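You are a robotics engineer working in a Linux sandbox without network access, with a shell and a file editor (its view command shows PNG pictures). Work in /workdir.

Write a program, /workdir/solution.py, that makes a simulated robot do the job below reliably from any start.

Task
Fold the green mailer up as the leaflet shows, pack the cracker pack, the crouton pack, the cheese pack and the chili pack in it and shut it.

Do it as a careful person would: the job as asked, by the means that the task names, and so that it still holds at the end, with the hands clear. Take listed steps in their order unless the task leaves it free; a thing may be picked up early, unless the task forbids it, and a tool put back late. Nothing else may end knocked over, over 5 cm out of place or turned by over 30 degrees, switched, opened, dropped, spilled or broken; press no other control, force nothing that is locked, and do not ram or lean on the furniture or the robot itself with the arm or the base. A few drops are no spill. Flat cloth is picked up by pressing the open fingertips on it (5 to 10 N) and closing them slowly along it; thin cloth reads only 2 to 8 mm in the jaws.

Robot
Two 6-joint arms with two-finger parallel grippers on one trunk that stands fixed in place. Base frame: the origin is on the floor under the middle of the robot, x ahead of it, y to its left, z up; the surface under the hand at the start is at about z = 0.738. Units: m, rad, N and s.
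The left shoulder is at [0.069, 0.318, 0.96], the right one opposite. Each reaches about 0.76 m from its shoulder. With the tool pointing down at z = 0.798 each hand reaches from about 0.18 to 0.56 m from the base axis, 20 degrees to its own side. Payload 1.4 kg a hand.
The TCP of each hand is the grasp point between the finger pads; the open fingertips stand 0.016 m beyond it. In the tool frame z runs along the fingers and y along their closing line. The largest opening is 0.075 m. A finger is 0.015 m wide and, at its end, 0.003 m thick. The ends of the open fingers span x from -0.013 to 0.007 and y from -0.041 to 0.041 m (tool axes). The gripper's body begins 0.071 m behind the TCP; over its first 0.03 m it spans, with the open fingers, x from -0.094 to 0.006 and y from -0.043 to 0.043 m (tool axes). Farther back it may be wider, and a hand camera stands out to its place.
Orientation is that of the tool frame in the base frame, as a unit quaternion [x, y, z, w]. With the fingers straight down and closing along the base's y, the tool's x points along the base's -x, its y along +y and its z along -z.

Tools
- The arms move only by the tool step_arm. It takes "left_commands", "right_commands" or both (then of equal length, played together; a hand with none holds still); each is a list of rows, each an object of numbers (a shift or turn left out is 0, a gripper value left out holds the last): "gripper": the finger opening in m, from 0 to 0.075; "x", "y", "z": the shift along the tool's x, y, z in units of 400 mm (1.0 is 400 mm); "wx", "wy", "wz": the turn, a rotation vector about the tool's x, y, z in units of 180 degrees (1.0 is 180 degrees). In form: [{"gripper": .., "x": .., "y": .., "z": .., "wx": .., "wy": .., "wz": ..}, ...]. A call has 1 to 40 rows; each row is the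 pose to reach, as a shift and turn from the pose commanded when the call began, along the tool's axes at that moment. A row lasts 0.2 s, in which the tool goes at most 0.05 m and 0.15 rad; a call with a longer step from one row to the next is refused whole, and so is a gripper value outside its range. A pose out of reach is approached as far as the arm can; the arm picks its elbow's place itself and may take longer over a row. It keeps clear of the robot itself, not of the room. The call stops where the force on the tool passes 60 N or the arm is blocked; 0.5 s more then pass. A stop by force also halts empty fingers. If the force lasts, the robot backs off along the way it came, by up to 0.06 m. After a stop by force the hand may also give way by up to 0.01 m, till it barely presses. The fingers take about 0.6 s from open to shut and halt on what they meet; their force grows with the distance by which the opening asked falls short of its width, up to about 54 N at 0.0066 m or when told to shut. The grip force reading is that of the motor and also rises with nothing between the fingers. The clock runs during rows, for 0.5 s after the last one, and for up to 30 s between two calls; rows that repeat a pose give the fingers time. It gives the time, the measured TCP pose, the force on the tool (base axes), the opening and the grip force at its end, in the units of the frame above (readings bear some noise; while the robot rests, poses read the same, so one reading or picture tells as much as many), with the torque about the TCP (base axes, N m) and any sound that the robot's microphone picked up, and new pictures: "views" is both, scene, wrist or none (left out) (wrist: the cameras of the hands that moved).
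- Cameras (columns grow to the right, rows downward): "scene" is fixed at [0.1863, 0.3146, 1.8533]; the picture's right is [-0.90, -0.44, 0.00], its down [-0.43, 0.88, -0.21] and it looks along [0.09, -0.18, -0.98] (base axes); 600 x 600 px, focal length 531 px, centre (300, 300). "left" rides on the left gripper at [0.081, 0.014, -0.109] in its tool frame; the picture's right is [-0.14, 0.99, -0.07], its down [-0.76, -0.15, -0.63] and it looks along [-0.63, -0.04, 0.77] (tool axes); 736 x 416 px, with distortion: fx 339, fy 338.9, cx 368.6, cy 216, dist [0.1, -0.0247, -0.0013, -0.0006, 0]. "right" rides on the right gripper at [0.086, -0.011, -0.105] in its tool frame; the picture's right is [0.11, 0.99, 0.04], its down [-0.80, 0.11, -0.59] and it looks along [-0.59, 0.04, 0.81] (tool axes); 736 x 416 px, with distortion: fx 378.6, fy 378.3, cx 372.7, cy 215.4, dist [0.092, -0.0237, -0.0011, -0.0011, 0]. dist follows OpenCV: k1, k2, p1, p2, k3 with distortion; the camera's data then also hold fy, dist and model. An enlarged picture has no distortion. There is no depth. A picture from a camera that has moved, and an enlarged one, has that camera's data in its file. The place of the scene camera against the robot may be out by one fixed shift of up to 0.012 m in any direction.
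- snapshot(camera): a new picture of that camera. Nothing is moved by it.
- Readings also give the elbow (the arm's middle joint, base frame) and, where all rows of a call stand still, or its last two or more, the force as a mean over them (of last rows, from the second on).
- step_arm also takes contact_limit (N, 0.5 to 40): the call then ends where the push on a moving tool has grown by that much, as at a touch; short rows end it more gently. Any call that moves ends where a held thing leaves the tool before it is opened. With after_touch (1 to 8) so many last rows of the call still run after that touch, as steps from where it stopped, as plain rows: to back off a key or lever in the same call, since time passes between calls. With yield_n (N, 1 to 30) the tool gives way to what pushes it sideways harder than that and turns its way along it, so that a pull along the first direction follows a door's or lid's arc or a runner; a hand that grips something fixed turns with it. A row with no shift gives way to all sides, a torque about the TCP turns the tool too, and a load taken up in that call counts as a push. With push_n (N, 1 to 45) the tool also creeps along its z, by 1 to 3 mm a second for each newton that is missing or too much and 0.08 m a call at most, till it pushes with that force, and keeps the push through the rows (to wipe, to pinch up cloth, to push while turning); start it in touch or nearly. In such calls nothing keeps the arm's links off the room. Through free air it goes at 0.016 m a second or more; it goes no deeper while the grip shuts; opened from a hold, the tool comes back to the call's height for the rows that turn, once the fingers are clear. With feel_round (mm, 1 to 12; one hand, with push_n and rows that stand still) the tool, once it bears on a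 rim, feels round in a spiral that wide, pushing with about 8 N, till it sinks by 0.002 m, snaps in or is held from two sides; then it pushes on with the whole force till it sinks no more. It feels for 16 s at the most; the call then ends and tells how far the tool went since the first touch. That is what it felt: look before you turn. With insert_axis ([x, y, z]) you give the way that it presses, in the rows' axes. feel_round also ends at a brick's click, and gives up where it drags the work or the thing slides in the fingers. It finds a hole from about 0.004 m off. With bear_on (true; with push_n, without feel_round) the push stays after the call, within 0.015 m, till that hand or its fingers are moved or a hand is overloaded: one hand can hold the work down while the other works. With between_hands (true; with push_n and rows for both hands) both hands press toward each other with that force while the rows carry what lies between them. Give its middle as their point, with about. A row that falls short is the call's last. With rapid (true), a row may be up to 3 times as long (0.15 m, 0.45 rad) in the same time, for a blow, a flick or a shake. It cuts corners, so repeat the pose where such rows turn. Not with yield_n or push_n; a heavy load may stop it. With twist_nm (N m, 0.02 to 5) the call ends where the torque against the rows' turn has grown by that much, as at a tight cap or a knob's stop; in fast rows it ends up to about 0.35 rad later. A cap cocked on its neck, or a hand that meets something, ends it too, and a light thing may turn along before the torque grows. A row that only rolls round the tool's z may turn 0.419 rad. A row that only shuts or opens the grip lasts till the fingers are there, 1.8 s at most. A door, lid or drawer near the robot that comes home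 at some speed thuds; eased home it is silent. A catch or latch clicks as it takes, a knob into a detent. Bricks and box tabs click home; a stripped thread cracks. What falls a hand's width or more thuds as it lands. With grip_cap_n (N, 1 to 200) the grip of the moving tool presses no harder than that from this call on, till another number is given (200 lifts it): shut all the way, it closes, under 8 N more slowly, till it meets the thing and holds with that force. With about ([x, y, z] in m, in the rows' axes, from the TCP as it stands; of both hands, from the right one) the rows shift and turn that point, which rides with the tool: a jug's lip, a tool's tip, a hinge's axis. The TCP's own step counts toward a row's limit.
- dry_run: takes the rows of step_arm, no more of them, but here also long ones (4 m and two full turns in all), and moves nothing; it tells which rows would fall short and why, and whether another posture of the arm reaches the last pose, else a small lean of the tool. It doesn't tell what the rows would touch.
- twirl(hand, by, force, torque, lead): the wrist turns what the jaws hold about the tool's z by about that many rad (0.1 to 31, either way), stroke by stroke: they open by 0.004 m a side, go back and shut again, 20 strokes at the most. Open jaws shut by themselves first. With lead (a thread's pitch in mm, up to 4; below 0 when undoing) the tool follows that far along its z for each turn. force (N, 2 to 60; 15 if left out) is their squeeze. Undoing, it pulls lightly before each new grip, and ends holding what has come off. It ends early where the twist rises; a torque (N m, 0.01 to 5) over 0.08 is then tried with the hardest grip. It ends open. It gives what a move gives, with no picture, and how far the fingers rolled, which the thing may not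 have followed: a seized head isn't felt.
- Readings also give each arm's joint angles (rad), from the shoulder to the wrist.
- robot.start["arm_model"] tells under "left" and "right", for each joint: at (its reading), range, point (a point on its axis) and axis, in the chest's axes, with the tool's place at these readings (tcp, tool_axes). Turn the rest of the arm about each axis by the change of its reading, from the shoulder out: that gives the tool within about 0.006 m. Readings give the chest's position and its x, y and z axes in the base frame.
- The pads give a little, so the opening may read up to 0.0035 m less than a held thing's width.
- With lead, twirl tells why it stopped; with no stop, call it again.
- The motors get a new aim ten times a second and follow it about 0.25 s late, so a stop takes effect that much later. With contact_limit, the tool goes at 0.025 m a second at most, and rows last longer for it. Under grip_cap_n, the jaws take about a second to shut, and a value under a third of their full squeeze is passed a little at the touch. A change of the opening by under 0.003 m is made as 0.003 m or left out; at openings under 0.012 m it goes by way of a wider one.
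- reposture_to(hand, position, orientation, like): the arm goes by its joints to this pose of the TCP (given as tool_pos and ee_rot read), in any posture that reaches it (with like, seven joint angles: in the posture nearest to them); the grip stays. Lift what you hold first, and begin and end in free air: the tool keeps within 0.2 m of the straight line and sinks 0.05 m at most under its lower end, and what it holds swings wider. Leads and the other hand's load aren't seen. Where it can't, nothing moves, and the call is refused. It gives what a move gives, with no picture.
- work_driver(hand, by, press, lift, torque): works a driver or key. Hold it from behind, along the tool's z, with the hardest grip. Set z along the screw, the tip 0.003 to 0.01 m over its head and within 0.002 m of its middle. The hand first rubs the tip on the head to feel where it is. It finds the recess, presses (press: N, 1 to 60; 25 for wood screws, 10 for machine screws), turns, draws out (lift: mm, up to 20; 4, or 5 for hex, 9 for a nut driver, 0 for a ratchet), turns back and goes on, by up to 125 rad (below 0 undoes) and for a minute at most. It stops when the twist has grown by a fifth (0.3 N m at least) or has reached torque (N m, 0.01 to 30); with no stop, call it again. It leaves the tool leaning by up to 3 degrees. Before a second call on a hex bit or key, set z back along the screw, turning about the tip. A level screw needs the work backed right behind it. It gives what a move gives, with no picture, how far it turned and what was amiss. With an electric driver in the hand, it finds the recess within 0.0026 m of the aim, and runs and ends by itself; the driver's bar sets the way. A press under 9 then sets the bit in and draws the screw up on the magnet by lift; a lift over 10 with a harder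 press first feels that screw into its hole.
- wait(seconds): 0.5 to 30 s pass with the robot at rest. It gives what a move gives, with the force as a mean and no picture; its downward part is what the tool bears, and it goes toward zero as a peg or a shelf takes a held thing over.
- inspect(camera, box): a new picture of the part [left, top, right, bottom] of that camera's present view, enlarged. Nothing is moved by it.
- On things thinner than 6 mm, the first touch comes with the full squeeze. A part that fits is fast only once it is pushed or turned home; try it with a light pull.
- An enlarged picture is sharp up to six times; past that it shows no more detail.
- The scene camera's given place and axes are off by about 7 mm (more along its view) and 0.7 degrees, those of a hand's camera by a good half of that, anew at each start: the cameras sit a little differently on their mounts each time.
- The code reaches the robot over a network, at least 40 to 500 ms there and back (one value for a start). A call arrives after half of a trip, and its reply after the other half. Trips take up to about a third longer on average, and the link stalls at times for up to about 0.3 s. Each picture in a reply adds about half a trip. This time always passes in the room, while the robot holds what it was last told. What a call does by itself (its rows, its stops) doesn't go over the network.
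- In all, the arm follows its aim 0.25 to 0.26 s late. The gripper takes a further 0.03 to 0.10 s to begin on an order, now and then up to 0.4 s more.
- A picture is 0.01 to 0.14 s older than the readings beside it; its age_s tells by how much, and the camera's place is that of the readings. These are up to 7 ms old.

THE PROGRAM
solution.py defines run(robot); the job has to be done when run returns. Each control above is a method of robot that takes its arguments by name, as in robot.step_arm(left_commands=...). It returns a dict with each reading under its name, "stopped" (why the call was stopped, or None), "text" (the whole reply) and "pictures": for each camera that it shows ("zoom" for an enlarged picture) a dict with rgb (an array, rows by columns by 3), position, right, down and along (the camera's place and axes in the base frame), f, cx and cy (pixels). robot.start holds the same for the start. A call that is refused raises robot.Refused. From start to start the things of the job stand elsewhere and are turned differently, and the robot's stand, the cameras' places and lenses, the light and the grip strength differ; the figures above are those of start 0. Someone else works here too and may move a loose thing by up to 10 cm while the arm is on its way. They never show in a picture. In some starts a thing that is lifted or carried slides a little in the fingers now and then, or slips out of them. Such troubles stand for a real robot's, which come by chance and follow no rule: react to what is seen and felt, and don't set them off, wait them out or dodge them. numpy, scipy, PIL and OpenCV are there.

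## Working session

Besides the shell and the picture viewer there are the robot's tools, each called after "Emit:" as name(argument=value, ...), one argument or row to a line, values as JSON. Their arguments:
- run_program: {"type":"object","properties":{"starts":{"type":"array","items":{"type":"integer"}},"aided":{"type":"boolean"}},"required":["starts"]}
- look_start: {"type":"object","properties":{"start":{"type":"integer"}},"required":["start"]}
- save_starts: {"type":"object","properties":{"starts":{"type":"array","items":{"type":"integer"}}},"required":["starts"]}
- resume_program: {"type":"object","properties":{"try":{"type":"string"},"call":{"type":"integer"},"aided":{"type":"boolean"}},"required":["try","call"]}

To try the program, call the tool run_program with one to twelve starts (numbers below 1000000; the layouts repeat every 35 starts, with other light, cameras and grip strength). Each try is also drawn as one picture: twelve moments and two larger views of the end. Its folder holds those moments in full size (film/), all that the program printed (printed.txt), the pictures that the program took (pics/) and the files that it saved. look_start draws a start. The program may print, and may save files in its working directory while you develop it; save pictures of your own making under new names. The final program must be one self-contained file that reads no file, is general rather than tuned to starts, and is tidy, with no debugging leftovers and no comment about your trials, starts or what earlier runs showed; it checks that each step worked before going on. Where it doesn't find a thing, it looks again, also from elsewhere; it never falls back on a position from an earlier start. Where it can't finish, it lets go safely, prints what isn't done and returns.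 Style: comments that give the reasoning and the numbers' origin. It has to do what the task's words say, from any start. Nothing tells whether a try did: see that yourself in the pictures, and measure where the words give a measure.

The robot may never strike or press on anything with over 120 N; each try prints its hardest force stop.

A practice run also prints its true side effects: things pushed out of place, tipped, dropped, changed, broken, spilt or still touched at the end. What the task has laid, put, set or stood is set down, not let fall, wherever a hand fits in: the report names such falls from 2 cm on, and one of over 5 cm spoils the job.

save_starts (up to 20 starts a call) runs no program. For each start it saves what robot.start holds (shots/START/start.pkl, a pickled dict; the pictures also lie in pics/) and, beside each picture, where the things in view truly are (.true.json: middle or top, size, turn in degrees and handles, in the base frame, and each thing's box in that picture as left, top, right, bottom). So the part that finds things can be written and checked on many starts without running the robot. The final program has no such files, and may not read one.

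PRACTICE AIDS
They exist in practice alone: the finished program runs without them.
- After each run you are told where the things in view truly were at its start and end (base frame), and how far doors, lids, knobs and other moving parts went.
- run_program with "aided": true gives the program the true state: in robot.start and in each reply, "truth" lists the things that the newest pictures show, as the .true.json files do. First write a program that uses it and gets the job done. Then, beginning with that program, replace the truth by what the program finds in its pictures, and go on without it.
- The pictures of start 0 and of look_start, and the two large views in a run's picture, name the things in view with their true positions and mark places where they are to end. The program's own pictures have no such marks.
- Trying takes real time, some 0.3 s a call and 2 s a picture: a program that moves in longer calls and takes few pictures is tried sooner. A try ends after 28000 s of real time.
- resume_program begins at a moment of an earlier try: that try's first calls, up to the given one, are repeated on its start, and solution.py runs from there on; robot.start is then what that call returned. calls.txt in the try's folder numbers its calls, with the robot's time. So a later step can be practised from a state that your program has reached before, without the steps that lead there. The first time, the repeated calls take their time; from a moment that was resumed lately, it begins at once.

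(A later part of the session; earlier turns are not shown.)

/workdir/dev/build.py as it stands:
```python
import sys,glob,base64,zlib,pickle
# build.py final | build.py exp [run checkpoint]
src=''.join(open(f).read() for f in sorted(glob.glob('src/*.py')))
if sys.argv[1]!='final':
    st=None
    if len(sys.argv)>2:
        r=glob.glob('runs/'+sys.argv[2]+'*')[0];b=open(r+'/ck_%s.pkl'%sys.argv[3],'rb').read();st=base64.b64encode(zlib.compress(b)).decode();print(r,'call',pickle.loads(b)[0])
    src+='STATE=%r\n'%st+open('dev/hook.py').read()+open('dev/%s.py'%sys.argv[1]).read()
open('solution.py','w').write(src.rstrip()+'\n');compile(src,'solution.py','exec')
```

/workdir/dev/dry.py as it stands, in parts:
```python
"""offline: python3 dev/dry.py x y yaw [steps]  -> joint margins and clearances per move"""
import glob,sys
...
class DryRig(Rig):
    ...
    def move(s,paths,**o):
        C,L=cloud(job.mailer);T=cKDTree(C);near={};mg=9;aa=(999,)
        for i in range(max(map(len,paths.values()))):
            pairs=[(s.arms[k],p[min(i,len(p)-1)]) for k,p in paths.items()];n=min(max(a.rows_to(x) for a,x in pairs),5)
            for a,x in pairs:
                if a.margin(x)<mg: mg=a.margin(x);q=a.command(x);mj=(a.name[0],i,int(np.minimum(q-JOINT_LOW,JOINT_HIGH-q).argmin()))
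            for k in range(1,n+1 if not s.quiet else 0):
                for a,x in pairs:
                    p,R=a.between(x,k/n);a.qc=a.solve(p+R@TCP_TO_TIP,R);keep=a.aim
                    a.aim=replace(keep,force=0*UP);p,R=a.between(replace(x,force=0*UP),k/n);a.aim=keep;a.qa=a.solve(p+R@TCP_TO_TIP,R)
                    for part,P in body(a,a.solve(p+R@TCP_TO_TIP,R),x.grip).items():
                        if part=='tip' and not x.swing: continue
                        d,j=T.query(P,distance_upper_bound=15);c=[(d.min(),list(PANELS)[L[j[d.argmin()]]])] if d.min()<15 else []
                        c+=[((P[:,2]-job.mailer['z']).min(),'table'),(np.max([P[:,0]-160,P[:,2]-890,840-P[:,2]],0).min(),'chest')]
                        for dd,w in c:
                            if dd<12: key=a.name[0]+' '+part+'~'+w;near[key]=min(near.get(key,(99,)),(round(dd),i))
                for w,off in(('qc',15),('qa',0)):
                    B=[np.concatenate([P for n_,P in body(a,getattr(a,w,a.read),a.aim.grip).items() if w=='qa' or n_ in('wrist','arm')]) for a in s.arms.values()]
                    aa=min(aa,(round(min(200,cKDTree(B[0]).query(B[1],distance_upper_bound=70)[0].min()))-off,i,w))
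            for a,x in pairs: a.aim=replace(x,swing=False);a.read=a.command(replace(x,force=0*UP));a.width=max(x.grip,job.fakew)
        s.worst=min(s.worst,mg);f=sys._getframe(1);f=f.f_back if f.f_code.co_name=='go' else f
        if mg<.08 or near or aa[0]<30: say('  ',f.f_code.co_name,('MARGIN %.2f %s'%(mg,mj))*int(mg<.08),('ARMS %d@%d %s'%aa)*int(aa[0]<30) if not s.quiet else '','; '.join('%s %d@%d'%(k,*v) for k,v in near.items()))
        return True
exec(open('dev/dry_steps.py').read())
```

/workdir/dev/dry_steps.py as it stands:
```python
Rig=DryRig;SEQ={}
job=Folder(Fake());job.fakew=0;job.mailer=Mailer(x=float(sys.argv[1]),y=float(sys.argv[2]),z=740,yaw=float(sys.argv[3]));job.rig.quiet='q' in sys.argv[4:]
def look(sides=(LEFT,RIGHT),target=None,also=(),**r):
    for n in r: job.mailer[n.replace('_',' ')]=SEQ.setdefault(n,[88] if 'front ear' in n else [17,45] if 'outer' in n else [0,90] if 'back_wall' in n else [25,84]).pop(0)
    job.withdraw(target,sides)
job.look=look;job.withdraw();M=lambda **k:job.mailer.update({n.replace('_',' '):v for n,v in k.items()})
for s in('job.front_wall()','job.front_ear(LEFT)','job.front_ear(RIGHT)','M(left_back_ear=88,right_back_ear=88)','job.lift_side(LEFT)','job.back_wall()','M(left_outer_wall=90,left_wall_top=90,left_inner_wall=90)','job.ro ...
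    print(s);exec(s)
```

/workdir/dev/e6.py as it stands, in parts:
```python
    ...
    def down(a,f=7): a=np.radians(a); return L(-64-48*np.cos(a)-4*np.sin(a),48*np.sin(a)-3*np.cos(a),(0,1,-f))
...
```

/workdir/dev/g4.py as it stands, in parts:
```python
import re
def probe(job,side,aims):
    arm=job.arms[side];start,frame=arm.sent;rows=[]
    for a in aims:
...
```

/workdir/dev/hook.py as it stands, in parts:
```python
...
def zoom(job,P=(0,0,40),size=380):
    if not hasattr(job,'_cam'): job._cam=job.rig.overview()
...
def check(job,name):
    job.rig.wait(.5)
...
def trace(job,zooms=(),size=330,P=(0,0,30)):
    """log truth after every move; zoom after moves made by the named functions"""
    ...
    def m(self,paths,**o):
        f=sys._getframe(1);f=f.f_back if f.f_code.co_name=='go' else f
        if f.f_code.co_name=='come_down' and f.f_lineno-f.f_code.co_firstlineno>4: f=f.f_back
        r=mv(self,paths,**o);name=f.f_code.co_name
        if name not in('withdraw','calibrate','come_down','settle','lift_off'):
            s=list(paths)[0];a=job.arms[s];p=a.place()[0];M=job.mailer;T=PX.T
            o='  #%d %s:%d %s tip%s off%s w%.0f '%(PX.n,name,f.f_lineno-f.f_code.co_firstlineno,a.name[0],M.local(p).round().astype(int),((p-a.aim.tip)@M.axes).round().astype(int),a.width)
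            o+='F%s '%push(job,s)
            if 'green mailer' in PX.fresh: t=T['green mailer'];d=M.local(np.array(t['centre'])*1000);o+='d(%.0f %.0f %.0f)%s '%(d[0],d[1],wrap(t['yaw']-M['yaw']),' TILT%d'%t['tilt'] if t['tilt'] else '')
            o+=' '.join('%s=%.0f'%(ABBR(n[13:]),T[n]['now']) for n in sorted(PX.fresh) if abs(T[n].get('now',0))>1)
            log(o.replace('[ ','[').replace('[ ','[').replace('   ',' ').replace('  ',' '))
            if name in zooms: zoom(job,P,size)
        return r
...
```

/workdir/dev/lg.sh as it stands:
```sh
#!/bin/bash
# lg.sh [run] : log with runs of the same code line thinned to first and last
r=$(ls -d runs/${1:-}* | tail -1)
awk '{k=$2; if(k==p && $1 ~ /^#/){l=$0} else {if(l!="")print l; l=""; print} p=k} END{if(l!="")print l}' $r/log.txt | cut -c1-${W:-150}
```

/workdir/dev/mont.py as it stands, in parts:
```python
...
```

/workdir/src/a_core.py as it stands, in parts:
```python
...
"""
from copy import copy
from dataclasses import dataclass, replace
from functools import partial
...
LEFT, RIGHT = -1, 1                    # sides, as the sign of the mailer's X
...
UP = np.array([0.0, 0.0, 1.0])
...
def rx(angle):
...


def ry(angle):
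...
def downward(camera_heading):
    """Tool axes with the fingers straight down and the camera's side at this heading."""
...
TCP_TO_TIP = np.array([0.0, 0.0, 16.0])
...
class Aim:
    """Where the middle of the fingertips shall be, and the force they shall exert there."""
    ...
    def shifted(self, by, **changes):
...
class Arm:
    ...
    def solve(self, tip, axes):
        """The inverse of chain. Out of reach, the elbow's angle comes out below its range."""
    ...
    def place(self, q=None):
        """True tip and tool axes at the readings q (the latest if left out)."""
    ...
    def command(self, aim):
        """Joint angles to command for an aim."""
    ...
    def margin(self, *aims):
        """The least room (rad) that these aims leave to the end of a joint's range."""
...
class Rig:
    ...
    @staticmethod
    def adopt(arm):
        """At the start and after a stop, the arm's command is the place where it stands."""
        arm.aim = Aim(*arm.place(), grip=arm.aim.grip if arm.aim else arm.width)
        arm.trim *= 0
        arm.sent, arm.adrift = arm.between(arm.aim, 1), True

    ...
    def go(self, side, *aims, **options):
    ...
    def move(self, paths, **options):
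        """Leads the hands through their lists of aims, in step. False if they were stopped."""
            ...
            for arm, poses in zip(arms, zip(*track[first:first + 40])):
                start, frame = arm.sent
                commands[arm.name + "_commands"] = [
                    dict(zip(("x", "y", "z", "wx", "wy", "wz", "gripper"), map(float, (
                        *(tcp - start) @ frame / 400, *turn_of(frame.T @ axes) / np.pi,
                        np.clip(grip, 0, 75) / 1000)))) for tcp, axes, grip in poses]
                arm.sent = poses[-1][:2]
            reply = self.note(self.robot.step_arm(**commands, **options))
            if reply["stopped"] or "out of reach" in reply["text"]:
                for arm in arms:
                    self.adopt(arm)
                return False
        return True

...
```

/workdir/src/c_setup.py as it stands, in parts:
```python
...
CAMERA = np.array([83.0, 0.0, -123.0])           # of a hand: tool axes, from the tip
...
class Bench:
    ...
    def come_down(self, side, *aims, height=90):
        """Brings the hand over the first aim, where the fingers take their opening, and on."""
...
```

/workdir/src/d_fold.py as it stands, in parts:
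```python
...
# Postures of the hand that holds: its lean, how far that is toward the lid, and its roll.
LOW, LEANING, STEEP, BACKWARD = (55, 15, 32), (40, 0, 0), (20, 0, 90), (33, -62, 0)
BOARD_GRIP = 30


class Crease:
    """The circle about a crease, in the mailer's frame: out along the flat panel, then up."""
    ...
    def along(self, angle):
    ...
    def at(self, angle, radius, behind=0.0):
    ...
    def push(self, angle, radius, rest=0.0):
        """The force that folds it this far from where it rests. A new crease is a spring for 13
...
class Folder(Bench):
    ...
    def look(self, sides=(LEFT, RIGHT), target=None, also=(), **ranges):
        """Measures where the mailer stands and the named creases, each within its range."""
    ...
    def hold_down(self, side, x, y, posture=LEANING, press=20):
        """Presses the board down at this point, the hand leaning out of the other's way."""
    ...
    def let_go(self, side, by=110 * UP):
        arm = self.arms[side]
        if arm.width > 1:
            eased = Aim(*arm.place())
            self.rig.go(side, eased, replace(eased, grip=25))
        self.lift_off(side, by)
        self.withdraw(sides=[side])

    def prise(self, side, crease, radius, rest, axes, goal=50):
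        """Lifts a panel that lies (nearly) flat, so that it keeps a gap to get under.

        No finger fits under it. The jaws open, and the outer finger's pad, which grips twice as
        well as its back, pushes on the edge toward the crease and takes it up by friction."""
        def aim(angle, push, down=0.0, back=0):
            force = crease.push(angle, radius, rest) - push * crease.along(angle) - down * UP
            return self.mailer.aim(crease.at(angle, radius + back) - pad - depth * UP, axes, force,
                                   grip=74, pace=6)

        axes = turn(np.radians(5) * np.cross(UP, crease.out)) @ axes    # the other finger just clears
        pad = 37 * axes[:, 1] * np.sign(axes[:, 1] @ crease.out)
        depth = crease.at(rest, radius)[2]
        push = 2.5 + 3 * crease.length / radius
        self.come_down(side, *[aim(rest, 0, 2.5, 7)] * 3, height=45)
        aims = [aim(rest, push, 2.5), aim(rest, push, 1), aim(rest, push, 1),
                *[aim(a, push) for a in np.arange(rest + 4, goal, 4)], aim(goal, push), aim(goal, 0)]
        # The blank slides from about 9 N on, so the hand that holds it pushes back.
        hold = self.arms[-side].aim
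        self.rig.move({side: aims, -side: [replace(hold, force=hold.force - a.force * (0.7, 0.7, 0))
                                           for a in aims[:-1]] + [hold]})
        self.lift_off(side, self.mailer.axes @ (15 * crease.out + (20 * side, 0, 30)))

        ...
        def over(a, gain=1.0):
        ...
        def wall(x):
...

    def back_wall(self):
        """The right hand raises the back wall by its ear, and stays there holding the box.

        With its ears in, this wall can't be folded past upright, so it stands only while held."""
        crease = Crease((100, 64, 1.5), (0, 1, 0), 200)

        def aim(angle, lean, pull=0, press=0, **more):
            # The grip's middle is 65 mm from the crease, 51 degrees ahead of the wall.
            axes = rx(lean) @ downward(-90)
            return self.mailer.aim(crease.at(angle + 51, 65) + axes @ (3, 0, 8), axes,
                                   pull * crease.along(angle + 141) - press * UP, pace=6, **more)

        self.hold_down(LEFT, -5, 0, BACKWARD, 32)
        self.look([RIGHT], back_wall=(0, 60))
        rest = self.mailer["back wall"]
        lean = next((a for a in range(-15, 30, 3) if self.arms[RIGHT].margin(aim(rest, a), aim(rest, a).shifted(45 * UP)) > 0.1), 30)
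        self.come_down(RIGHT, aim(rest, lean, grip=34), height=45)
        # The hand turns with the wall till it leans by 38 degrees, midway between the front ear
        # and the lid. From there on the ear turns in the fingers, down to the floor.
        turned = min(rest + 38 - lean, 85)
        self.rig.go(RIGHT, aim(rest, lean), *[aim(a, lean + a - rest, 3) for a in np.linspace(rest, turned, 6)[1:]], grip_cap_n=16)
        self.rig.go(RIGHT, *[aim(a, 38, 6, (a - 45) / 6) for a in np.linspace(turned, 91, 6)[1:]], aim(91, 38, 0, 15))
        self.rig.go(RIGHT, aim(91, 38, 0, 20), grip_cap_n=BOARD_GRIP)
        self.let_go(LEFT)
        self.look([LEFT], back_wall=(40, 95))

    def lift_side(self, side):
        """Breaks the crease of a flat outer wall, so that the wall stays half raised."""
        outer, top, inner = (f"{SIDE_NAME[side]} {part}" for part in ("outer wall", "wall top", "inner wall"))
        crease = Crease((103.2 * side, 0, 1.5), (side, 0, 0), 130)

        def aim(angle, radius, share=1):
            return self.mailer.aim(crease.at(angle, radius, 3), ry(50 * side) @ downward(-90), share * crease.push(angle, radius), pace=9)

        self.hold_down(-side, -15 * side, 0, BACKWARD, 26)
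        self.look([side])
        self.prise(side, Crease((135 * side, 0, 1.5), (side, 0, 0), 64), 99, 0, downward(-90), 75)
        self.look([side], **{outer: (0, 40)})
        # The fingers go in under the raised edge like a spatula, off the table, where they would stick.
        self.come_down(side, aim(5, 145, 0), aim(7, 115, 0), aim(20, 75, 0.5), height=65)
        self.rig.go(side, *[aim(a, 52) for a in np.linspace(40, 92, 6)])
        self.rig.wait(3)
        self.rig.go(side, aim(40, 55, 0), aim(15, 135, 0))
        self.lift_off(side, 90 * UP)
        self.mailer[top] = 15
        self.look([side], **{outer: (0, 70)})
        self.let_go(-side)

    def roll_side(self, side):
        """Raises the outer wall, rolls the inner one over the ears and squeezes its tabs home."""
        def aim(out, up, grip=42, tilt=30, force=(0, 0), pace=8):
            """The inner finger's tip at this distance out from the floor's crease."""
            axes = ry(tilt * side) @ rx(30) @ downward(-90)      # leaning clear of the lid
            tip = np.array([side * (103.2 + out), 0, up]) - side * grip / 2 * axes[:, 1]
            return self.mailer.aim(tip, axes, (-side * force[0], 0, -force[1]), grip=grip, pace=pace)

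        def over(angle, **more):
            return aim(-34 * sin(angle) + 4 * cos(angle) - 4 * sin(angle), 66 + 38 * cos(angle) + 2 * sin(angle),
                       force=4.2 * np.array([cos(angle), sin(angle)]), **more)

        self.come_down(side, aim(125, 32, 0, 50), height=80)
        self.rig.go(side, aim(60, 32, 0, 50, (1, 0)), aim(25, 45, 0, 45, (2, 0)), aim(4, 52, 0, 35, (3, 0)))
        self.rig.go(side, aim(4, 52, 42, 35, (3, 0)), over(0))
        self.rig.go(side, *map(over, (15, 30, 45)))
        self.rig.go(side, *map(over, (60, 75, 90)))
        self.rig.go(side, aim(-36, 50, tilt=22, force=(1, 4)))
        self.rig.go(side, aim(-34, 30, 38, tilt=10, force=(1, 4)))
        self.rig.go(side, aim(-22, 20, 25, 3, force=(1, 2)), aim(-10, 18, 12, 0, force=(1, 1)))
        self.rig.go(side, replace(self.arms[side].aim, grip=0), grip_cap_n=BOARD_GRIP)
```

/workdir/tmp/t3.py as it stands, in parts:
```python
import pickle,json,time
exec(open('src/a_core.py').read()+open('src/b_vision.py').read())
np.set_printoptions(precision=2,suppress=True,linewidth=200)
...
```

```bash
cd /workdir && python3 - <<'E'
s=open('src/a_core.py').read()
s=s.replace('from copy import copy\n','import re\nfrom copy import copy\n')
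s=s.replace('''    def adopt(arm):
        """At the start and after a stop, the arm's command is the place where it stands."""
        arm.aim = Aim(*arm.place(), grip=arm.aim.grip if arm.aim else arm.width)
''','''    def adopt(arm, q=None):
        """Takes the joint angles q, or else those at which the arm stands, as its command."""
        arm.aim = Aim(*arm.place(q), grip=arm.aim.grip if arm.aim else arm.width)
''')
s=s.replace('''            if reply["stopped"] or "out of reach" in reply["text"]:
                for arm in arms:
                    self.adopt(arm)
                return False
''','''            # After a stop the command is where the arm stands; after a row that would meet the
            # robot itself, it is about that row.
            short = re.search(r"out of reach[^:]*: rows? (\\d+)", reply["text"])
            if short or reply["stopped"]:
                for arm, (tcp, axes, _) in zip(arms, track[first + int(short[1]) - 2 if short else 0]):
                    self.adopt(arm, short and arm.solve(tcp + axes @ TCP_TO_TIP, axes))
                return False
''')
open('src/a_core.py','w').write(s)
s=open('src/d_fold.py').read()
s=s.replace('LOW, LEANING, STEEP, BACKWARD = (55, 15, 32), (40, 0, 0), (20, 0, 90), (33, -62, 0)','LOW, LEANING, STEEP, HIGH = (55, 15, 32), (40, 0, 0), (20, 0, 90), (22, 0, 0)')
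s=s.replace('self.hold_down(-side, -15 * side, 0, BACKWARD, 26)','self.hold_down(-side, 0, 0, HIGH, 24)')
s=s.replace('''        aims = [aim(rest, push, 2.5), aim(rest, push, 1), aim(rest, push, 1),
                *[aim(a, push) for a in np.arange(rest + 4, goal, 4)], aim(goal, push), aim(goal, 0)]
        # The blank slides from about 9 N on, so the hand that holds it pushes back.
        hold = self.arms[-side].aim
        self.rig.move({side: aims, -side: [replace(hold, force=hold.force - a.force * (0.7, 0.7, 0))
                                           for a in aims[:-1]] + [hold]})
''','''        self.braced(side, aim(rest, push, 2.5), aim(rest, push, 1), aim(rest, push, 1),
                    *[aim(a, push) for a in np.arange(rest + 4, goal, 4)], aim(goal, push), aim(goal, 0))
''')
s=s.replace('''            force = crease.push(angle, radius, rest) - push * crease.along(angle) - down * UP
''','''            force = bool(push) * crease.push(angle, radius, rest) - push * crease.along(angle) - down * UP
''')
s=s.replace('''    def prise(self''','''    def braced(self, side, *aims, **options):
        """Leads a hand through its aims while the other, which holds the mailer, pushes back:
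        the mailer slides under less than a third of the force that presses it down."""
        hold = self.arms[-side].aim
        backing = [replace(hold, force=hold.force * UP - aim.force * (0.7, 0.7, 0)) for aim in aims]
        return self.rig.move({side: aims, -side: backing}, **options)

    def prise(self''')
i=s.index('    def back_wall(');j=s.index('    def lift_side(')
s=s[:i]+'''    def back_wall(self):
        """Both hands turn the back wall up by its ears, and the right one stays to hold it.

        With its ears in, this wall can't be folded past upright, so it stands only while held."""
        def aim(side, angle, lean, press=4, **more):
            # The grip's middle is 56 mm from the crease, 52 degrees ahead of the wall.
            crease = Crease((100 * side, 64, 1.5), (0, 1, 0), 200)
            axes = rx(lean) @ downward(-90)
            return self.mailer.aim(crease.at(angle + 52, 56) + axes @ (4, 0, 12), axes, -press * UP, pace=7, **more)

        self.look(back_wall=(0, 60))
        angle = self.mailer["back wall"]
        for stroke in range(5):
            # A stroke turns the hands from as steep as they reach to a lean of 38 degrees,
            # midway between the front ears and the lid.
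            lean = next((a for a in np.arange(max(angle - 56, -15), 25, 3) if all(
                arm.margin(aim(side, angle, a), aim(side, angle, a).shifted(45 * UP)) > 0.1 for side, arm in self.arms.items())), 25)
            for side, arm in self.arms.items():
                ready = aim(side, angle, lean, 0, grip=30)
                if stroke:
                    self.rig.go(side, replace(arm.aim, force=0 * UP), replace(arm.aim, force=0 * UP, grip=30), ready, ready)
                else:
                    self.come_down(side, ready, height=45)
                self.rig.go(side, replace(ready, grip=0), aim(side, angle, lean), grip_cap_n=BOARD_GRIP)
            turns = np.linspace(0, 38 - lean, 6)
            if angle > 40:
                self.mailer.update(x=WORK_X, y=0, yaw=-90)
            self.rig.move({side: [aim(side, min(angle + a, 91), lean + a) for a in turns] for side in self.arms})
            angle += turns[-1]
            if angle > 93:
                break
        self.rig.go(RIGHT, aim(RIGHT, 91, 38, 10))
        self.let_go(LEFT)
        self.look([LEFT], back_wall=(40, 95))

'''+s[j:]
s=s.replace('BOARD_GRIP = 30\n','BOARD_GRIP = 50\nWORK_X = 395\n')
s=s.replace('self.mailer[top] = 15','self.mailer[top] = 25')
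i=s.index('        self.come_down(side, aim(125, 32, 0, 50)')
s=s[:i]+s[i:].replace('self.rig.go(side','self.braced(side')
open('src/d_fold.py','w').write(s)
d=open('dev/dry.py').read()
d=d.replace("a.qc=a.solve(p+R@TCP_TO_TIP,R);keep=a.aim\n","a.qc=a.solve(p+R@TCP_TO_TIP,R);keep=a.aim;cc=p+R@(TCP_TO_TIP+CAMERA)\n                    if cc[0]<205 and 760<cc[2]<890: near[a.name[0]+' BODY']=min(near.get(a.name[0]+' BODY',(99,)),(round(cc[0]-190),i))\n")
open('dev/dry.py','w').write(d)
d=open('dev/dry_steps.py').read().replace("'job.lift_side(LEFT)',","'job.lift_side(LEFT)','job.lift_side(RIGHT)',")
open('dev/dry_steps.py','w').write(d)
E
python3 dev/dry.py 385 0 -90 | tail -n +6 | grep -v "finger~";python3 dev/dry.py 335 0 -90 | grep -E "BODY|MARG|^job"
cat > dev/g3.py <<'E'
def main(job):
    trace(job,zooms=('roll_side',),size=330)
    job.lift_side(LEFT);job.lift_side(RIGHT);check(job,'ls')
    job.back_wall();check(job,'bw');zoom(job)
    job.roll_side(LEFT);check(job,'rl')
E
python3 dev/build.py g3 032 fe
```

```text
job.front_ear(LEFT)
job.front_ear(RIGHT)
M(left_back_ear=88,right_back_ear=88)
job.lift_side(LEFT)
job.lift_side(RIGHT)
job.back_wall()
   back_wall   l cam~front wall 9@0
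   back_wall   r cam~front wall 9@0
M(left_outer_wall=90,left_wall_top=90,left_inner_wall=90)
job.roll_side(LEFT)
job.front_wall()
   come_down   l BODY 6@0; l rail~chest -7@0; l wrist~chest 8@0
   come_down   l BODY 6@0; l rail~chest -7@0; l wrist~chest 8@0; l finger~front wall 10@2
job.front_ear(LEFT)
job.front_ear(RIGHT)
job.lift_side(LEFT)
job.lift_side(RIGHT)
job.back_wall()
job.roll_side(LEFT)
runs/032_start8 call 275
```

Emit:
resume_program(
  try="032_start8",
  call=275,
  aided=true,
)

```text
start 8: the program ran to its end; ended at 742 s after 106 calls; force stops 0; side effects: tb box right front ear is still touched; tb box right back ear is still touched; tb box left inner is still touched; picture: runs/035_start8/film.png
truly, at the start (base frame, m): green mailer middle [0.374, 0.178, 0.75], turned -50.0 degrees; cracker pack middle [0.361, -0.101, 0.757], turned 89.0 degrees; green mailer inside top [0.377, 0.18, 0.751], turned -50.0 degrees; crouton pack middle [0.461, 0.555, 0.757], turned -126.0 degrees; cheese pack middle [0.566, 0.522, 0.757], turned -176.0 degrees; chili pack middle [0.421, -0.282, 0.757], turned 89.0 degrees; green mailer left outer wall middle [0.287, 0.281, 0.75], turned to 0.0 degrees (shut 90.0, open 0.0); green mailer left wall top middle [0.265, 0.308, 0.75], turned to 0.0 degrees (shut 90.0, open 0.0); green mailer left front ear middle [0.219, 0.216, 0.75], turned to -0.0 degrees (shut 90.0, open 0.0); green mailer left inner wall middle [0.243, 0.334, 0.75], turned to 0.0 degrees (shut 90.0, open 0.0); green mailer left back ear middle [0.363, 0.337, 0.75], turned to 0.0 degrees (shut 90.0, open 0.0); green mailer front wall middle [0.301, 0.116, 0.75], turned to 0.0 degrees (shut 90.0, open 0.0); green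 mailer right front ear middle [0.384, 0.019, 0.75], turned to -0.0 degrees (shut 90.0, open 0.0); green mailer back wall middle [0.447, 0.239, 0.75], turned to -0.0 degrees (shut 90.0, open 0.0); green mailer left lid wing middle [0.446, 0.389, 0.75], turned to 0.0 degrees (shut 90.0, open 0.0); green mailer right outer wall middle [0.461, 0.074, 0.75], turned to 0.0 degrees (shut 90.0, open 0.0)
truly, at the end (base frame, m): green mailer middle [0.414, -0.011, 0.75], turned -98.0 degrees; cracker pack middle [0.42, -0.402, 0.757], turned -13.0 degrees; green mailer inside top [0.418, -0.011, 0.751], turned -98.0 degrees; crouton pack middle [0.461, 0.555, 0.757], turned -126.0 degrees; cheese pack middle [0.566, 0.522, 0.757], turned -176.0 degrees; chili pack middle [0.494, -0.327, 0.757], turned 176.0 degrees; green mailer left wall top middle [0.428, 0.088, 0.814], turned to 72.8 degrees (shut 90.0, open 0.0); green mailer right back ear middle [0.434, -0.116, 0.779], turned to 87.4 degrees (shut 90.0, open 0.0); green mailer left inner wall middle [0.423, 0.055, 0.814], turned to 18.8 degrees (shut 90.0, open 0.0); green mailer right outer wall middle [0.395, -0.14, 0.767], turned to 32.1 degrees (shut 90.0, open 0.0); green mailer right front ear middle [0.359, -0.105, 0.784], turned to 87.8 degrees (shut 90.0, open 0.0); green mailer left outer wall middle [0.429, 0.092, 0.782], turned to 89.7 degrees (shut 90.0, open 0.0); green mailer right wall top middle [0.391, -0.168, 0.786], turned to 12.9 degrees (shut 90.0, open 0.0); green mailer left back ear middle [0.462, 0.083, 0.779], turned to 89.6 degrees (shut 90.0, open 0.0); green mailer left front ear middle [0.388, 0.091, 0.784], turned to 96.1 degrees (shut 90.0, open 0.0); green mailer left lid wing middle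 [0.494, 0.094, 0.876], turned to -2.2 degrees (shut 90.0, open 0.0)
truly, parts that move: green mailer left outer wall turns from 90 (shut) to 0 (open) degrees: 0 at the start, 0 to 92.5 on the way, 89.7 at the end; green mailer left wall top turns from 90 (shut) to 0 (open) degrees: 0 at the start, 0 to 72.8 on the way, 72.8 at the end; green mailer left front ear turns from 90 (shut) to 0 (open) degrees: -0 at the start, -0 to 103.8 on the way, 96.1 at the end; green mailer left inner wall turns from 90 (shut) to 0 (open) degrees: 0 at the start, -0.9 to 24.6 on the way, 18.8 at the end; green mailer left back ear turns from 90 (shut) to 0 (open) degrees: 0 at the start, 0 to 92.4 on the way, 89.6 at the end; green mailer front wall turns from 90 (shut) to 0 (open) degrees: 0 at the start, 0 to 80.3 on the way, 79.9 at the end; green mailer right front ear turns from 90 (shut) to 0 (open) degrees: -0 at the start, -0 to 92 on the way, 87.8 at the end; green mailer back wall turns from 90 (shut) to 0 (open) degrees: -0 at the start, -0.2 to 92.1 on the way, 92.1 at the end
```

```bash
cd /workdir && W=170 dev/lg.sh | sed -E 's/ (lbe=88|lfe=90|rbe=87|rfe=92|fw=80)(\/[0-9]+)?//g' | head -70; python3 dev/mont.py - 'pics/*zoom.png' 5 300
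```

```text
 #279 hold_down:5 r tip[4 -3 -2] off[4 -3 -5] w0 F[-0.2 0.6 -23.6] d(-0 -3 0)
LOOK 0.1s #281 t=553 est(387.7 -4.9 -88.7) d(-4.7 1.9 -3.1 -0.3) tilt0 
 #285 prise:14 l tip[-206 -2 3] off[-1 -2 0] w75 F[0. -0. -1.8] d(-2 -5 -0)
 #286 braced:5 l tip[-130 -4 91] off[-7 -4 -8] w75 F[0.4 0.3 4.3] d(-2 -5 -0) lwt=24
LOOK 0.2s #289 t=571 est(384.9 -9.6 -88.3) d(-1.9 6.6 -3.1 -0.7) tilt0 low=0/10 lwt=24/0 
 #293 lift_side:13 l tip[-178 -1 23] off[-3 -1 -1] w0 F[2.4 0.3 -0.2] d(-7 -2 -1) liw=4 low=12 lwt=40
 #294 lift_side:14 l tip[-94 1 69] off[10 1 15] w0 F[1. -0.3 -3.4] d(2 1 -1) lfe=104 liw=1 low=92 lwt=32
 #296 lift_side:16 l tip[-231 -1 33] off[4 -1 0] w0 F[-2.4 -0.4 1.6] d(2 1 -1) liw=1 low=42 lwt=26
LOOK 0.3s #299 t=596 est(388.0 -14.2 -89.9) d(-2.0 2.2 -3.1 0.9) tilt0 low=42/43 lwt=26/25 
 #305 hold_down:5 l tip[-5 -3 -2] off[-5 -3 -5] w0 F[-0.3 -0.3 -21.8] d(-2 -3 1) liw=1 low=42 lwt=26
LOOK 0.1s #307 t=612 est(389.0 -12.4 -90.1) d(-4.0 0.4 -3.1 1.1) tilt0 low=42/43 lwt=26/25 liw=1/0 
 #313 prise:14 r tip[205 2 2] off[1 2 -1] w75 F[-0.1 -0.2 -1.9] d(-0 -4 1) low=42
 #314 braced:5 r tip[123 0 95] off[-1 0 -4] w75 F[0.4 -0. 1.6] d(-0 -4 1) low=42 riw=-2 rwt=10
LOOK 0.2s #317 t=631 est(387.3 -10.3 -89.6) d(-2.3 -1.7 -3.1 0.6) tilt0 low=42/43 lwt=26/25 liw=1/0 row=0/2 
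 #323 lift_side:13 r tip[180 0 23] off[5 0 -2] w0 F[-3.3 0.4 -0.8] d(-3 -1 2) low=42 riw=10 row=12 rwt=28
 #324 lift_side:14 r tip[104 0 52] off[0 0 -2] w0 F[-3.5 0. -1.3] d(-3 -0 2) low=42 riw=1 row=87 rwt=13
 #326 lift_side:16 r tip[235 -1 34] off[1 -1 0] w0 F[-0.6 0. -0.4] d(-3 -0 2) low=42 riw=1 row=46 rwt=13
LOOK 0.3s #329 t=656 est(390.7 -4.5 -89.0) d(-3.7 -2.5 -3.1 1.0) tilt0 low=42/43 lwt=26/25 row=46/40 rwt=13/25 
CK ls #332 t=664 est(390.7 -4.5 -89.0) d(-4.7 -1.5 -3.1 0.0) tilt0 lbe=?/89 low=42/43 lwt=26/25 liw=1/0 row=46/40 rwt=13/25 riw=1/0
LOOK 0.4s #335 t=666 est(389.0 -6.3 -89.1) d(-3.0 0.3 -3.1 0.1) tilt0 lbe=?/89 low=42/43 lwt=26/25 liw=1/0 row=46/40 rwt=13/25 riw=
 #341 back_wall:22 l tip[-100 95 36] off[0 1 3] w30 F[0. -0.1 -0.9] d(-0 -3 0) liw=1 low=42 lwt=26 riw=1
 #342 back_wall:23 l tip[-99 95 35] off[1 0 2] w2 F[-0.1 -0.1 -3.6] d(-1 -3 0) lbe=89 liw=1 low=42 lwt=26
 #346 back_wall:22 r tip[100 93 34] off[0 -2 0] w29 F[0. 0.2 0.7] d(-1 -3 0) lbe=90 liw=1 low=42 lwt=26 row=46 rwt=13
 #347 back_wall:23 r tip[100 93 33] off[0 -2 -1] w2 F[0.1 0.3 -3.8] d(-1 -3 0) lbe=90 liw=1 low=42 lwt=26 rbe=90 row=46 rwt=13
 #348 back_wall:27 l tip[-100 66 47] off[0 -2 2] w2 F[0.1 1.2 -4.7] d(-1 -4 0) lbe=90 liw=1 low=42 lwt=26 rbe=90 riw=1 row=46 rwt=13
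 #349 back_wall:20 l tip[-100 59 51] off[0 0 5] w30 F[0.1 -0.1 -0.4] d(-1 -4 0) liw=1 low=42 lwt=26 rbe=90 riw=1 row=46 rwt=13
 #350 back_wall:23 l tip[-100 61 51] off[0 2 5] w2 F[0.2 -0.3 -4.5] d(-1 -4 0) lbe=90 liw=1 low=42 lwt=26 rbe=90 riw=1 row=46 rwt=13
 #351 back_wall:20 r tip[99 57 48] off[-1 -2 2] w30 F[0.1 0.3 0.5] d(-1 -4 0) lbe=90 liw=1 low=42 lwt=26 riw=1 row=46 rwt=13
 #352 back_wall:23 r tip[99 58 47] off[-1 -1 1] w2 F[0. 0.3 -4.7] d(-2 -4 0) lbe=90 liw=1 low=42 lwt=26 rbe=90 riw=1 row=46 rwt=13
 #353 back_wall:27 l tip[-100 30 35] off[0 1 5] w2 F[0.5 1.2 -6.5] d(-3 0 -1) lbe=91 liw=1 low=42 lwt=26 rbe=89 riw=1 row=46 rwt=13
 #354 back_wall:20 l tip[-101 27 33] off[-1 0 4] w30 F[0.1 0.1 -0.5] d(-3 0 -1) lbe=89 liw=1 low=42 lwt=26 rbe=89 riw=1 row=46 rwt=13
 #355 back_wall:23 l tip[-101 27 33] off[-1 0 4] w2 F[0.3 0. -4.6] d(-3 1 -1) lbe=91 liw=1 low=42 lwt=26 rbe=89 riw=1 row=46 rwt=13
 #356 back_wall:20 r tip[99 26 30] off[-1 -1 1] w30 F[0.1 0.2 -0.4] d(-3 1 -1) lbe=91 liw=1 low=42 lwt=26 riw=1 row=46 rwt=13
 #357 back_wall:23 r tip[98 24 30] off[-2 -2 0] w2 F[0. 1. -5.8] d(-3 1 -1) lbe=91 liw=1 low=42 lwt=26 rbe=89 riw=1 row=46 rwt=13
 #358 back_wall:27 l tip[-99 23 26] off[1 0 3] w2 F[0. 0.6 -4.5] d(-1 4 -1) TILT1 lbe=91 liw=1 low=42 lwt=26 rbe=89 riw=1 row=45 rwt=13
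 #359 back_wall:31 r tip[100 20 22] off[0 -4 -1] w2 F[-0.2 2.2 -11.5] d(-1 3 -1) TILT1 lbe=91 liw=1 low=42 lwt=26 rbe=89 riw=1 row=45 rwt=13
 #360 let_go:4 l tip[-100 23 27] off[-1 0 0] w25 F[0.1 0. 0.1] d(-1 3 -1) TILT1 lbe=91 liw=1 low=42 lwt=26 rbe=89 riw=1 row=45 rwt=13
LOOK 0.2s #364 t=717 est(400.2 -2.1 -91.9) d(-2.2 3.1 -3.1 0.9) tilt1 bw=92/92 lfe=?/90 lbe=91/89 low=?/43 lwt=?/25 rbe=89/87 row=45/40 rwt=13/25 riw=1
CK bw #365 t=719 est(400.2 -2.1 -91.9) d(-2.2 3.1 -3.1 0.9) tilt1 bw=92/92 lfe=?/90 lbe=91/89 low=?/43 lwt=?/25 rbe=89/87 row=45/40 rwt=13/25 riw=1/0 
 #371 roll_side:12 l tip[-228 0 32] off[0 0 0] w0 F[-0.3 -0.8 -0.3] d(-3 -3 1) TILT1 bw=92 liw=1 low=42 lwt=26 rbe=89 riw=1 row=45 rwt=13
 #373 braced:5 l tip[-110 -3 48] off[-2 -3 -4] w0 F[3.8 0.4 -0.8] d(-3 -3 1) lbe=91 low=87 lwt=22 rbe=89 riw=1 row=45 rwt=13
 #380 braced:5 l tip[-80 38 69] off[19 38 51] w0 F[3.7 5.8 -18.8] d(8 14 -6) lbe=90 lfe=96 liw=19 llw=-2 low=90 lwt=72 rfe=88 row=32 rwt=13
CK rl #381 t=742 est(400.2 -2.1 -91.9) d(13.8 -8.9 -3.1 -6.1) tilt0 fw=?/79 bw=?/92 lfe=96/90 lbe=90/89 low=90/43 lwt=73/25 liw=19/0 llw=-2/0 rfe=88/90 row=32/4
real 262 cpu 3
runs/035_start8 2
```

View /workdir/tmp/z.png

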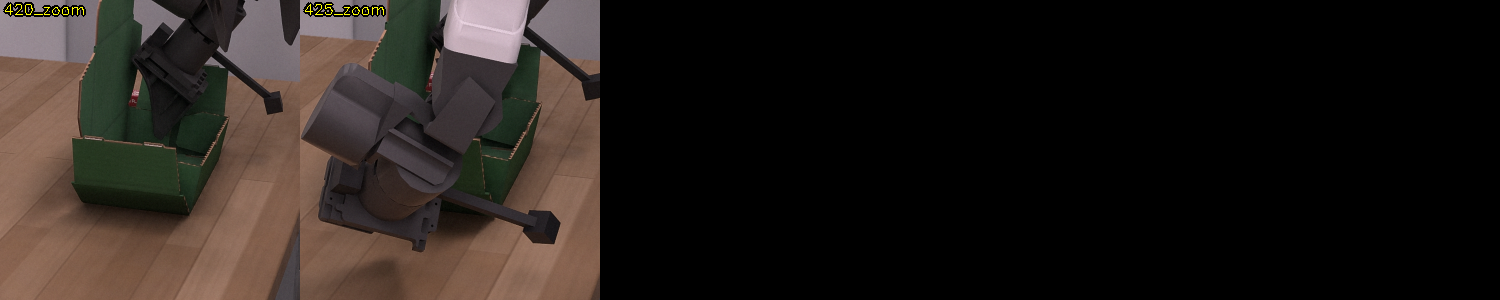

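```bash
cd /workdir && tail -11 runs/035*/log.txt | sed -E 's/ r[a-z]{2}=[-0-9/?]+//g' | cut -c1-140; sed -i "s/f=f.f_back if f.f_code.co_name=='go' else f/f=f.f_back if f.f_code.co_name in('go','braced') else f/" dev/hook.py dev/dry.py; ls runs/035*/film | tail -4; python3 dev/mont.py - 'film/*' 3 520 -3:
```

```text
 #371 roll_side:12 l tip[-228 0 32] off[0 0 0] w0 F[-0.3 -0.8 -0.3] d(-3 -3 1) TILT1 bw=92 liw=1 low=42 lwt=26
 #373 braced:5 l tip[-110 -3 48] off[-2 -3 -4] w0 F[3.8 0.4 -0.8] d(-3 -3 1) lbe=91 lfe=90 low=87 lwt=22
 #374 braced:5 l tip[-108 -3 99] off[17 -3 5] w42 F[-1.4 -1.4 2.3] d(-3 -7 4) lbe=90 llw=-7 low=90 lwt=22
 #375 braced:5 l tip[-92 -5 83] off[5 -5 -1] w42 F[1.4 -0. -2.5] d(-4 -8 4) lbe=90 lfe=90 liw=10 llw=-5 low=88 lwt=47
 #376 braced:5 l tip[-83 16 78] off[0 16 21] w41 F[4.6 2.7 -11.9] d(2 3 -2) lbe=90 lfe=91 liw=9 llw=-5 low=89 lwt=52
 #377 braced:5 l tip[-77 24 76] off[10 24 34] w42 F[5.5 4.3 -15.4] d(5 7 -4) lbe=90 lfe=94 liw=11 llw=-4 low=90 lwt=55
 #378 braced:5 l tip[-73 29 71] off[15 29 44] w38 F[5.3 5.9 -19.3] d(7 11 -5) lbe=92 lfe=95 liw=15 llw=-3 low=90 lwt=64
 #379 braced:5 l tip[-80 36 69] off[19 36 51] w13 F[3.7 6.2 -19.1] d(8 14 -6) lbe=90 lfe=95 liw=25 llw=-2 low=90 lwt=66
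 #380 braced:5 l tip[-80 38 69] off[19 38 51] w0 F[3.7 5.8 -18.8] d(8 14 -6) lbe=90 lfe=96 liw=19 llw=-2 low=90 lwt=72
CK rl #381 t=742 est(400.2 -2.1 -91.9) d(13.8 -8.9 -3.1 -6.1) tilt0 fw=?/79 bw=?/92 lfe=96/90 lbe=90/89 low=90/43 lwt=73/25 liw=19/0 llw=-2/
real 262 cpu 3
08_705s.png
09_719s.png
10_719s.png
11_742s.png
runs/035_start8 3
```

View /workdir/tmp/z.png

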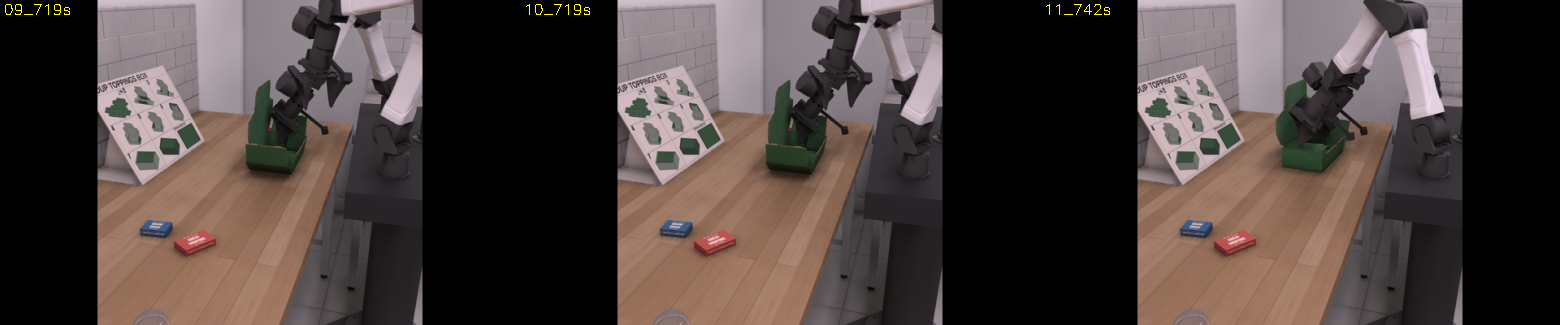

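```bash
cd /workdir
python3 - <<'E'
s=open('src/d_fold.py').read()
i=s.index('    def roll_side(')
s=s[:i]+'''    def roll_side(self, side):
        """Raises the outer wall, rolls the inner one over the ears and squeezes its tabs home.

        The open hand comes in tilted, so that its upper finger folds the inner wall over. Then it
        turns upright about the lower finger, which backs the outer wall, and slides down."""
        def aim(out, up, tilt, grip, inward, down):
            axes = ry(tilt * side) @ rx(33) @ downward(-90)      # leaning clear of the lid
            tip = np.array([side * (103.2 + out), -3, up]) + side * grip / 2 * axes[:, 1]
            return self.mailer.aim(tip, axes, (-side * inward, 0, -down), grip=grip, pace=7)

        self.come_down(side, aim(135, 38, 50, 60, 0, 0), height=60)
        for row in ((100, 40, 50, 60, 0.5, 0), (45, 50, 50, 60, 2, 0), (2, 48, 50, 60, 2.5, 1.5), (2, 48, 35, 50, 2.5, 2.5),
                    (2, 46, 20, 45, 2, 3.5), (2, 35, 10, 42, 1.5, 3.5), (2, 20, 5, 30, 1.5, 2), (2, 18, 0, 14, 1.5, 1)):
            self.braced(side, aim(*row))
        self.braced(side, *[aim(-3.4, 18, 0, 0, 1, 1)] * 2, grip_cap_n=BOARD_GRIP)


'''
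open('src/d_fold.py','w').write(s)
E
cat > dev/g3.py <<'E'
def main(job):
    trace(job,zooms=('roll_side',),size=280,P=(-60,0,50))
    job.roll_side(LEFT);check(job,'rl')
    job.let_go(LEFT);job.mailer.update({'left outer wall':90,'left wall top':90,'left inner wall':90});job.look([LEFT]);zoom(job);check(job,'rl2')
E
python3 dev/build.py g3 035 bw
```

```text
runs/035_start8 call 365
```

Emit:
resume_program(
  try="035_start8",
  call=365,
  aided=true,
)

```text
start 8: the program ran to its end; ended at 751 s after 33 calls; force stops 0; side effects: tb box right back ear is still touched; picture: runs/036_start8/film.png
truly, at the start (base frame, m): green mailer middle [0.374, 0.178, 0.75], turned -50.0 degrees; cracker pack middle [0.361, -0.101, 0.757], turned 89.0 degrees; green mailer inside top [0.377, 0.18, 0.751], turned -50.0 degrees; crouton pack middle [0.461, 0.555, 0.757], turned -126.0 degrees; cheese pack middle [0.566, 0.522, 0.757], turned -176.0 degrees; chili pack middle [0.421, -0.282, 0.757], turned 89.0 degrees; green mailer left outer wall middle [0.287, 0.281, 0.75], turned to 0.0 degrees (shut 90.0, open 0.0); green mailer left wall top middle [0.265, 0.308, 0.75], turned to 0.0 degrees (shut 90.0, open 0.0); green mailer left front ear middle [0.219, 0.216, 0.75], turned to -0.0 degrees (shut 90.0, open 0.0); green mailer left inner wall middle [0.243, 0.334, 0.75], turned to 0.0 degrees (shut 90.0, open 0.0); green mailer left back ear middle [0.363, 0.337, 0.75], turned to 0.0 degrees (shut 90.0, open 0.0); green mailer front wall middle [0.301, 0.116, 0.75], turned to 0.0 degrees (shut 90.0, open 0.0); green mailer right front ear middle [0.384, 0.019, 0.75], turned to -0.0 degrees (shut 90.0, open 0.0); green mailer back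 wall middle [0.447, 0.239, 0.75], turned to -0.0 degrees (shut 90.0, open 0.0); green mailer left lid wing middle [0.446, 0.389, 0.75], turned to 0.0 degrees (shut 90.0, open 0.0); green mailer right outer wall middle [0.461, 0.074, 0.75], turned to 0.0 degrees (shut 90.0, open 0.0)
truly, at the end (base frame, m): green mailer middle [0.394, 0.005, 0.753], turned -89.0 degrees; cracker pack middle [0.42, -0.402, 0.757], turned -13.0 degrees; green mailer inside top [0.398, 0.005, 0.755], turned -89.0 degrees; crouton pack middle [0.461, 0.555, 0.757], turned -126.0 degrees; cheese pack middle [0.566, 0.522, 0.757], turned -176.0 degrees; chili pack middle [0.494, -0.327, 0.757], turned 176.0 degrees; green mailer right back ear middle [0.431, -0.094, 0.781], turned to 90.8 degrees (shut 90.0, open 0.0); green mailer right outer wall middle [0.397, -0.121, 0.772], turned to 44.9 degrees (shut 90.0, open 0.0); green mailer right front ear middle [0.355, -0.095, 0.785], turned to 91.8 degrees (shut 90.0, open 0.0); green mailer right wall top middle [0.397, -0.146, 0.797], turned to 12.9 degrees (shut 90.0, open 0.0); green mailer right inner wall middle [0.397, -0.164, 0.826], turned to 1.3 degrees (shut 90.0, open 0.0); green mailer right lid wing middle [0.459, -0.112, 0.878], turned to 0.2 degrees (shut 90.0, open 0.0); green mailer back wall middle [0.457, 0.006, 0.786], turned to 90.8 degrees (shut 90.0, open 0.0); green mailer front wall middle [0.325, 0.003, 0.783], turned to 80.3 degrees (shut 90.0, open 0.0); green mailer lid middle [0.457, 0.003, 0.879], turned to -1.3 degrees (shut 90.0, open 0.0); green mailer left front ear middle [0.351, 0.104, 0.79], turned to 89.2 degrees (shut 90.0, open 0.0)
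truly, parts that move: green mailer left outer wall turns from 90 (shut) to 0 (open) degrees: 0 at the start, 0 to 92.5 on the way, 89 at the end; green mailer left wall top turns from 90 (shut) to 0 (open) degrees: 0 at the start, 0 to 66.4 on the way, 34.2 at the end; green mailer left front ear turns from 90 (shut) to 0 (open) degrees: -0 at the start, -0 to 103.8 on the way, 89.2 at the end; green mailer left inner wall turns from 90 (shut) to 0 (open) degrees: 0 at the start, -0.9 to 119 on the way, 67.1 at the end; green mailer left back ear turns from 90 (shut) to 0 (open) degrees: 0 at the start, 0 to 91.7 on the way, 88.6 at the end; green mailer front wall turns from 90 (shut) to 0 (open) degrees: 0 at the start, 0 to 80.3 on the way, 80.3 at the end; green mailer right front ear turns from 90 (shut) to 0 (open) degrees: -0 at the start, -0 to 92 on the way, 91.8 at the end; green mailer back wall turns from 90 (shut) to 0 (open) degrees: -0 at the start, -0.2 to 92.1 on the way, 90.8 at the end
```

```bash
cd /workdir && cat runs/036*/log.txt | sed -E 's/ r[a-z]{2}=[-0-9/?]+//g' | cut -c1-150; python3 dev/mont.py - 'pics/*zoom.png' 6 270
```

```text
 #369 roll_side:10 l tip[-219 -3 61] off[0 0 0] w60 F[-0. -0.2 -0.1] d(-3 -3 1) TILT1 bw=92 liw=1 low=42 lwt=26
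 #372 roll_side:13 l tip[-182 -4 62] off[2 -1 -1] w60 F[-0.8 -0.8 0.1] d(-3 -4 1) lfe=90 liw=1 low=48 lwt=26
 #374 roll_side:13 l tip[-125 -5 74] off[4 -2 1] w60 F[1.3 0.3 -1.1] d(-3 -4 1) lbe=91 lfe=90 liw=3 low=79 lwt=32
 #376 roll_side:13 l tip[-89 -5 67] off[-3 -2 -4] w60 F[3.8 0.2 -2.3] d(-3 -4 1) lbe=90 lfe=90 liw=12 low=89 lwt=51
 #378 roll_side:13 l tip[-86 -3 61] off[-2 0 -1] w50 F[3.4 0.4 -4.3] d(-2 -4 1) lbe=90 lfe=96 liw=17 low=90 lwt=65
 #380 roll_side:13 l tip[-84 -3 54] off[0 0 1] w45 F[1.7 -0.3 -3.2] d(-2 -4 1) lbe=90 lfe=96 liw=37 low=90 lwt=66
 #382 roll_side:13 l tip[-84 -1 43] off[0 2 4] w42 F[1.7 -0. -4.3] d(-2 -4 1) lbe=92 lfe=94 liw=65 low=90 lwt=61
 #384 roll_side:13 l tip[-89 2 30] off[1 5 8] w29 F[2.5 1.3 -6.2] d(-2 -4 1) lbe=92 lfe=92 liw=97 low=90 lwt=56
   > 386 stopped in row 1 (left hand): the held thing left the tool; the commanded pose is now the measured one
 #386 roll_side:13 l tip[-99 5 30] off[0 0 0] w12 F[-0. -0. 0.] d(-2 -1 1) TILT1 lbe=90 lfe=90 liw=114 low=90 lwt=60
 #388 roll_side:14 l tip[-98 3 28] off[1 6 10] w8 F[1.7 1.3 -5.2] d(-1 -2 1) lbe=90 lfe=90 liw=119 low=90 lwt=61
CK rl #390 t=742 est(400.2 -2.1 -91.9) d(-2.2 1.1 -3.1 0.9) tilt0 fw=?/79 bw=?/92 lfe=90/90 lbe=90/89 low=90/43 lwt=61/25 liw=119/0 
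 #391 let_go:4 l tip[-96 4 28] off[2 0 0] w25 F[-0.6 -0.3 1.2] d(-3 -4 1) lbe=90 lfe=89 liw=105 low=89 lwt=55
LOOK 0.2s #396 t=749 est(401.0 7.4 -93.3) d(-7.0 -2.4 -3.1 4.3) tilt2 fw=80/79 bw=91/92 l=-1/0 lfe=89/90 lbe=89/89 low=?/90 lwt=?/90 liw=?/90 
CK rl2 #398 t=751 est(401.0 7.4 -93.3) d(-7.0 -2.4 -3.1 4.3) tilt2 fw=80/79 bw=91/92 l=-1/0 lfe=?/90 lbe=89/89 low=?/90 lwt=?/90 liw=?/90 
real 64 cpu 1
runs/036_start8 11
```

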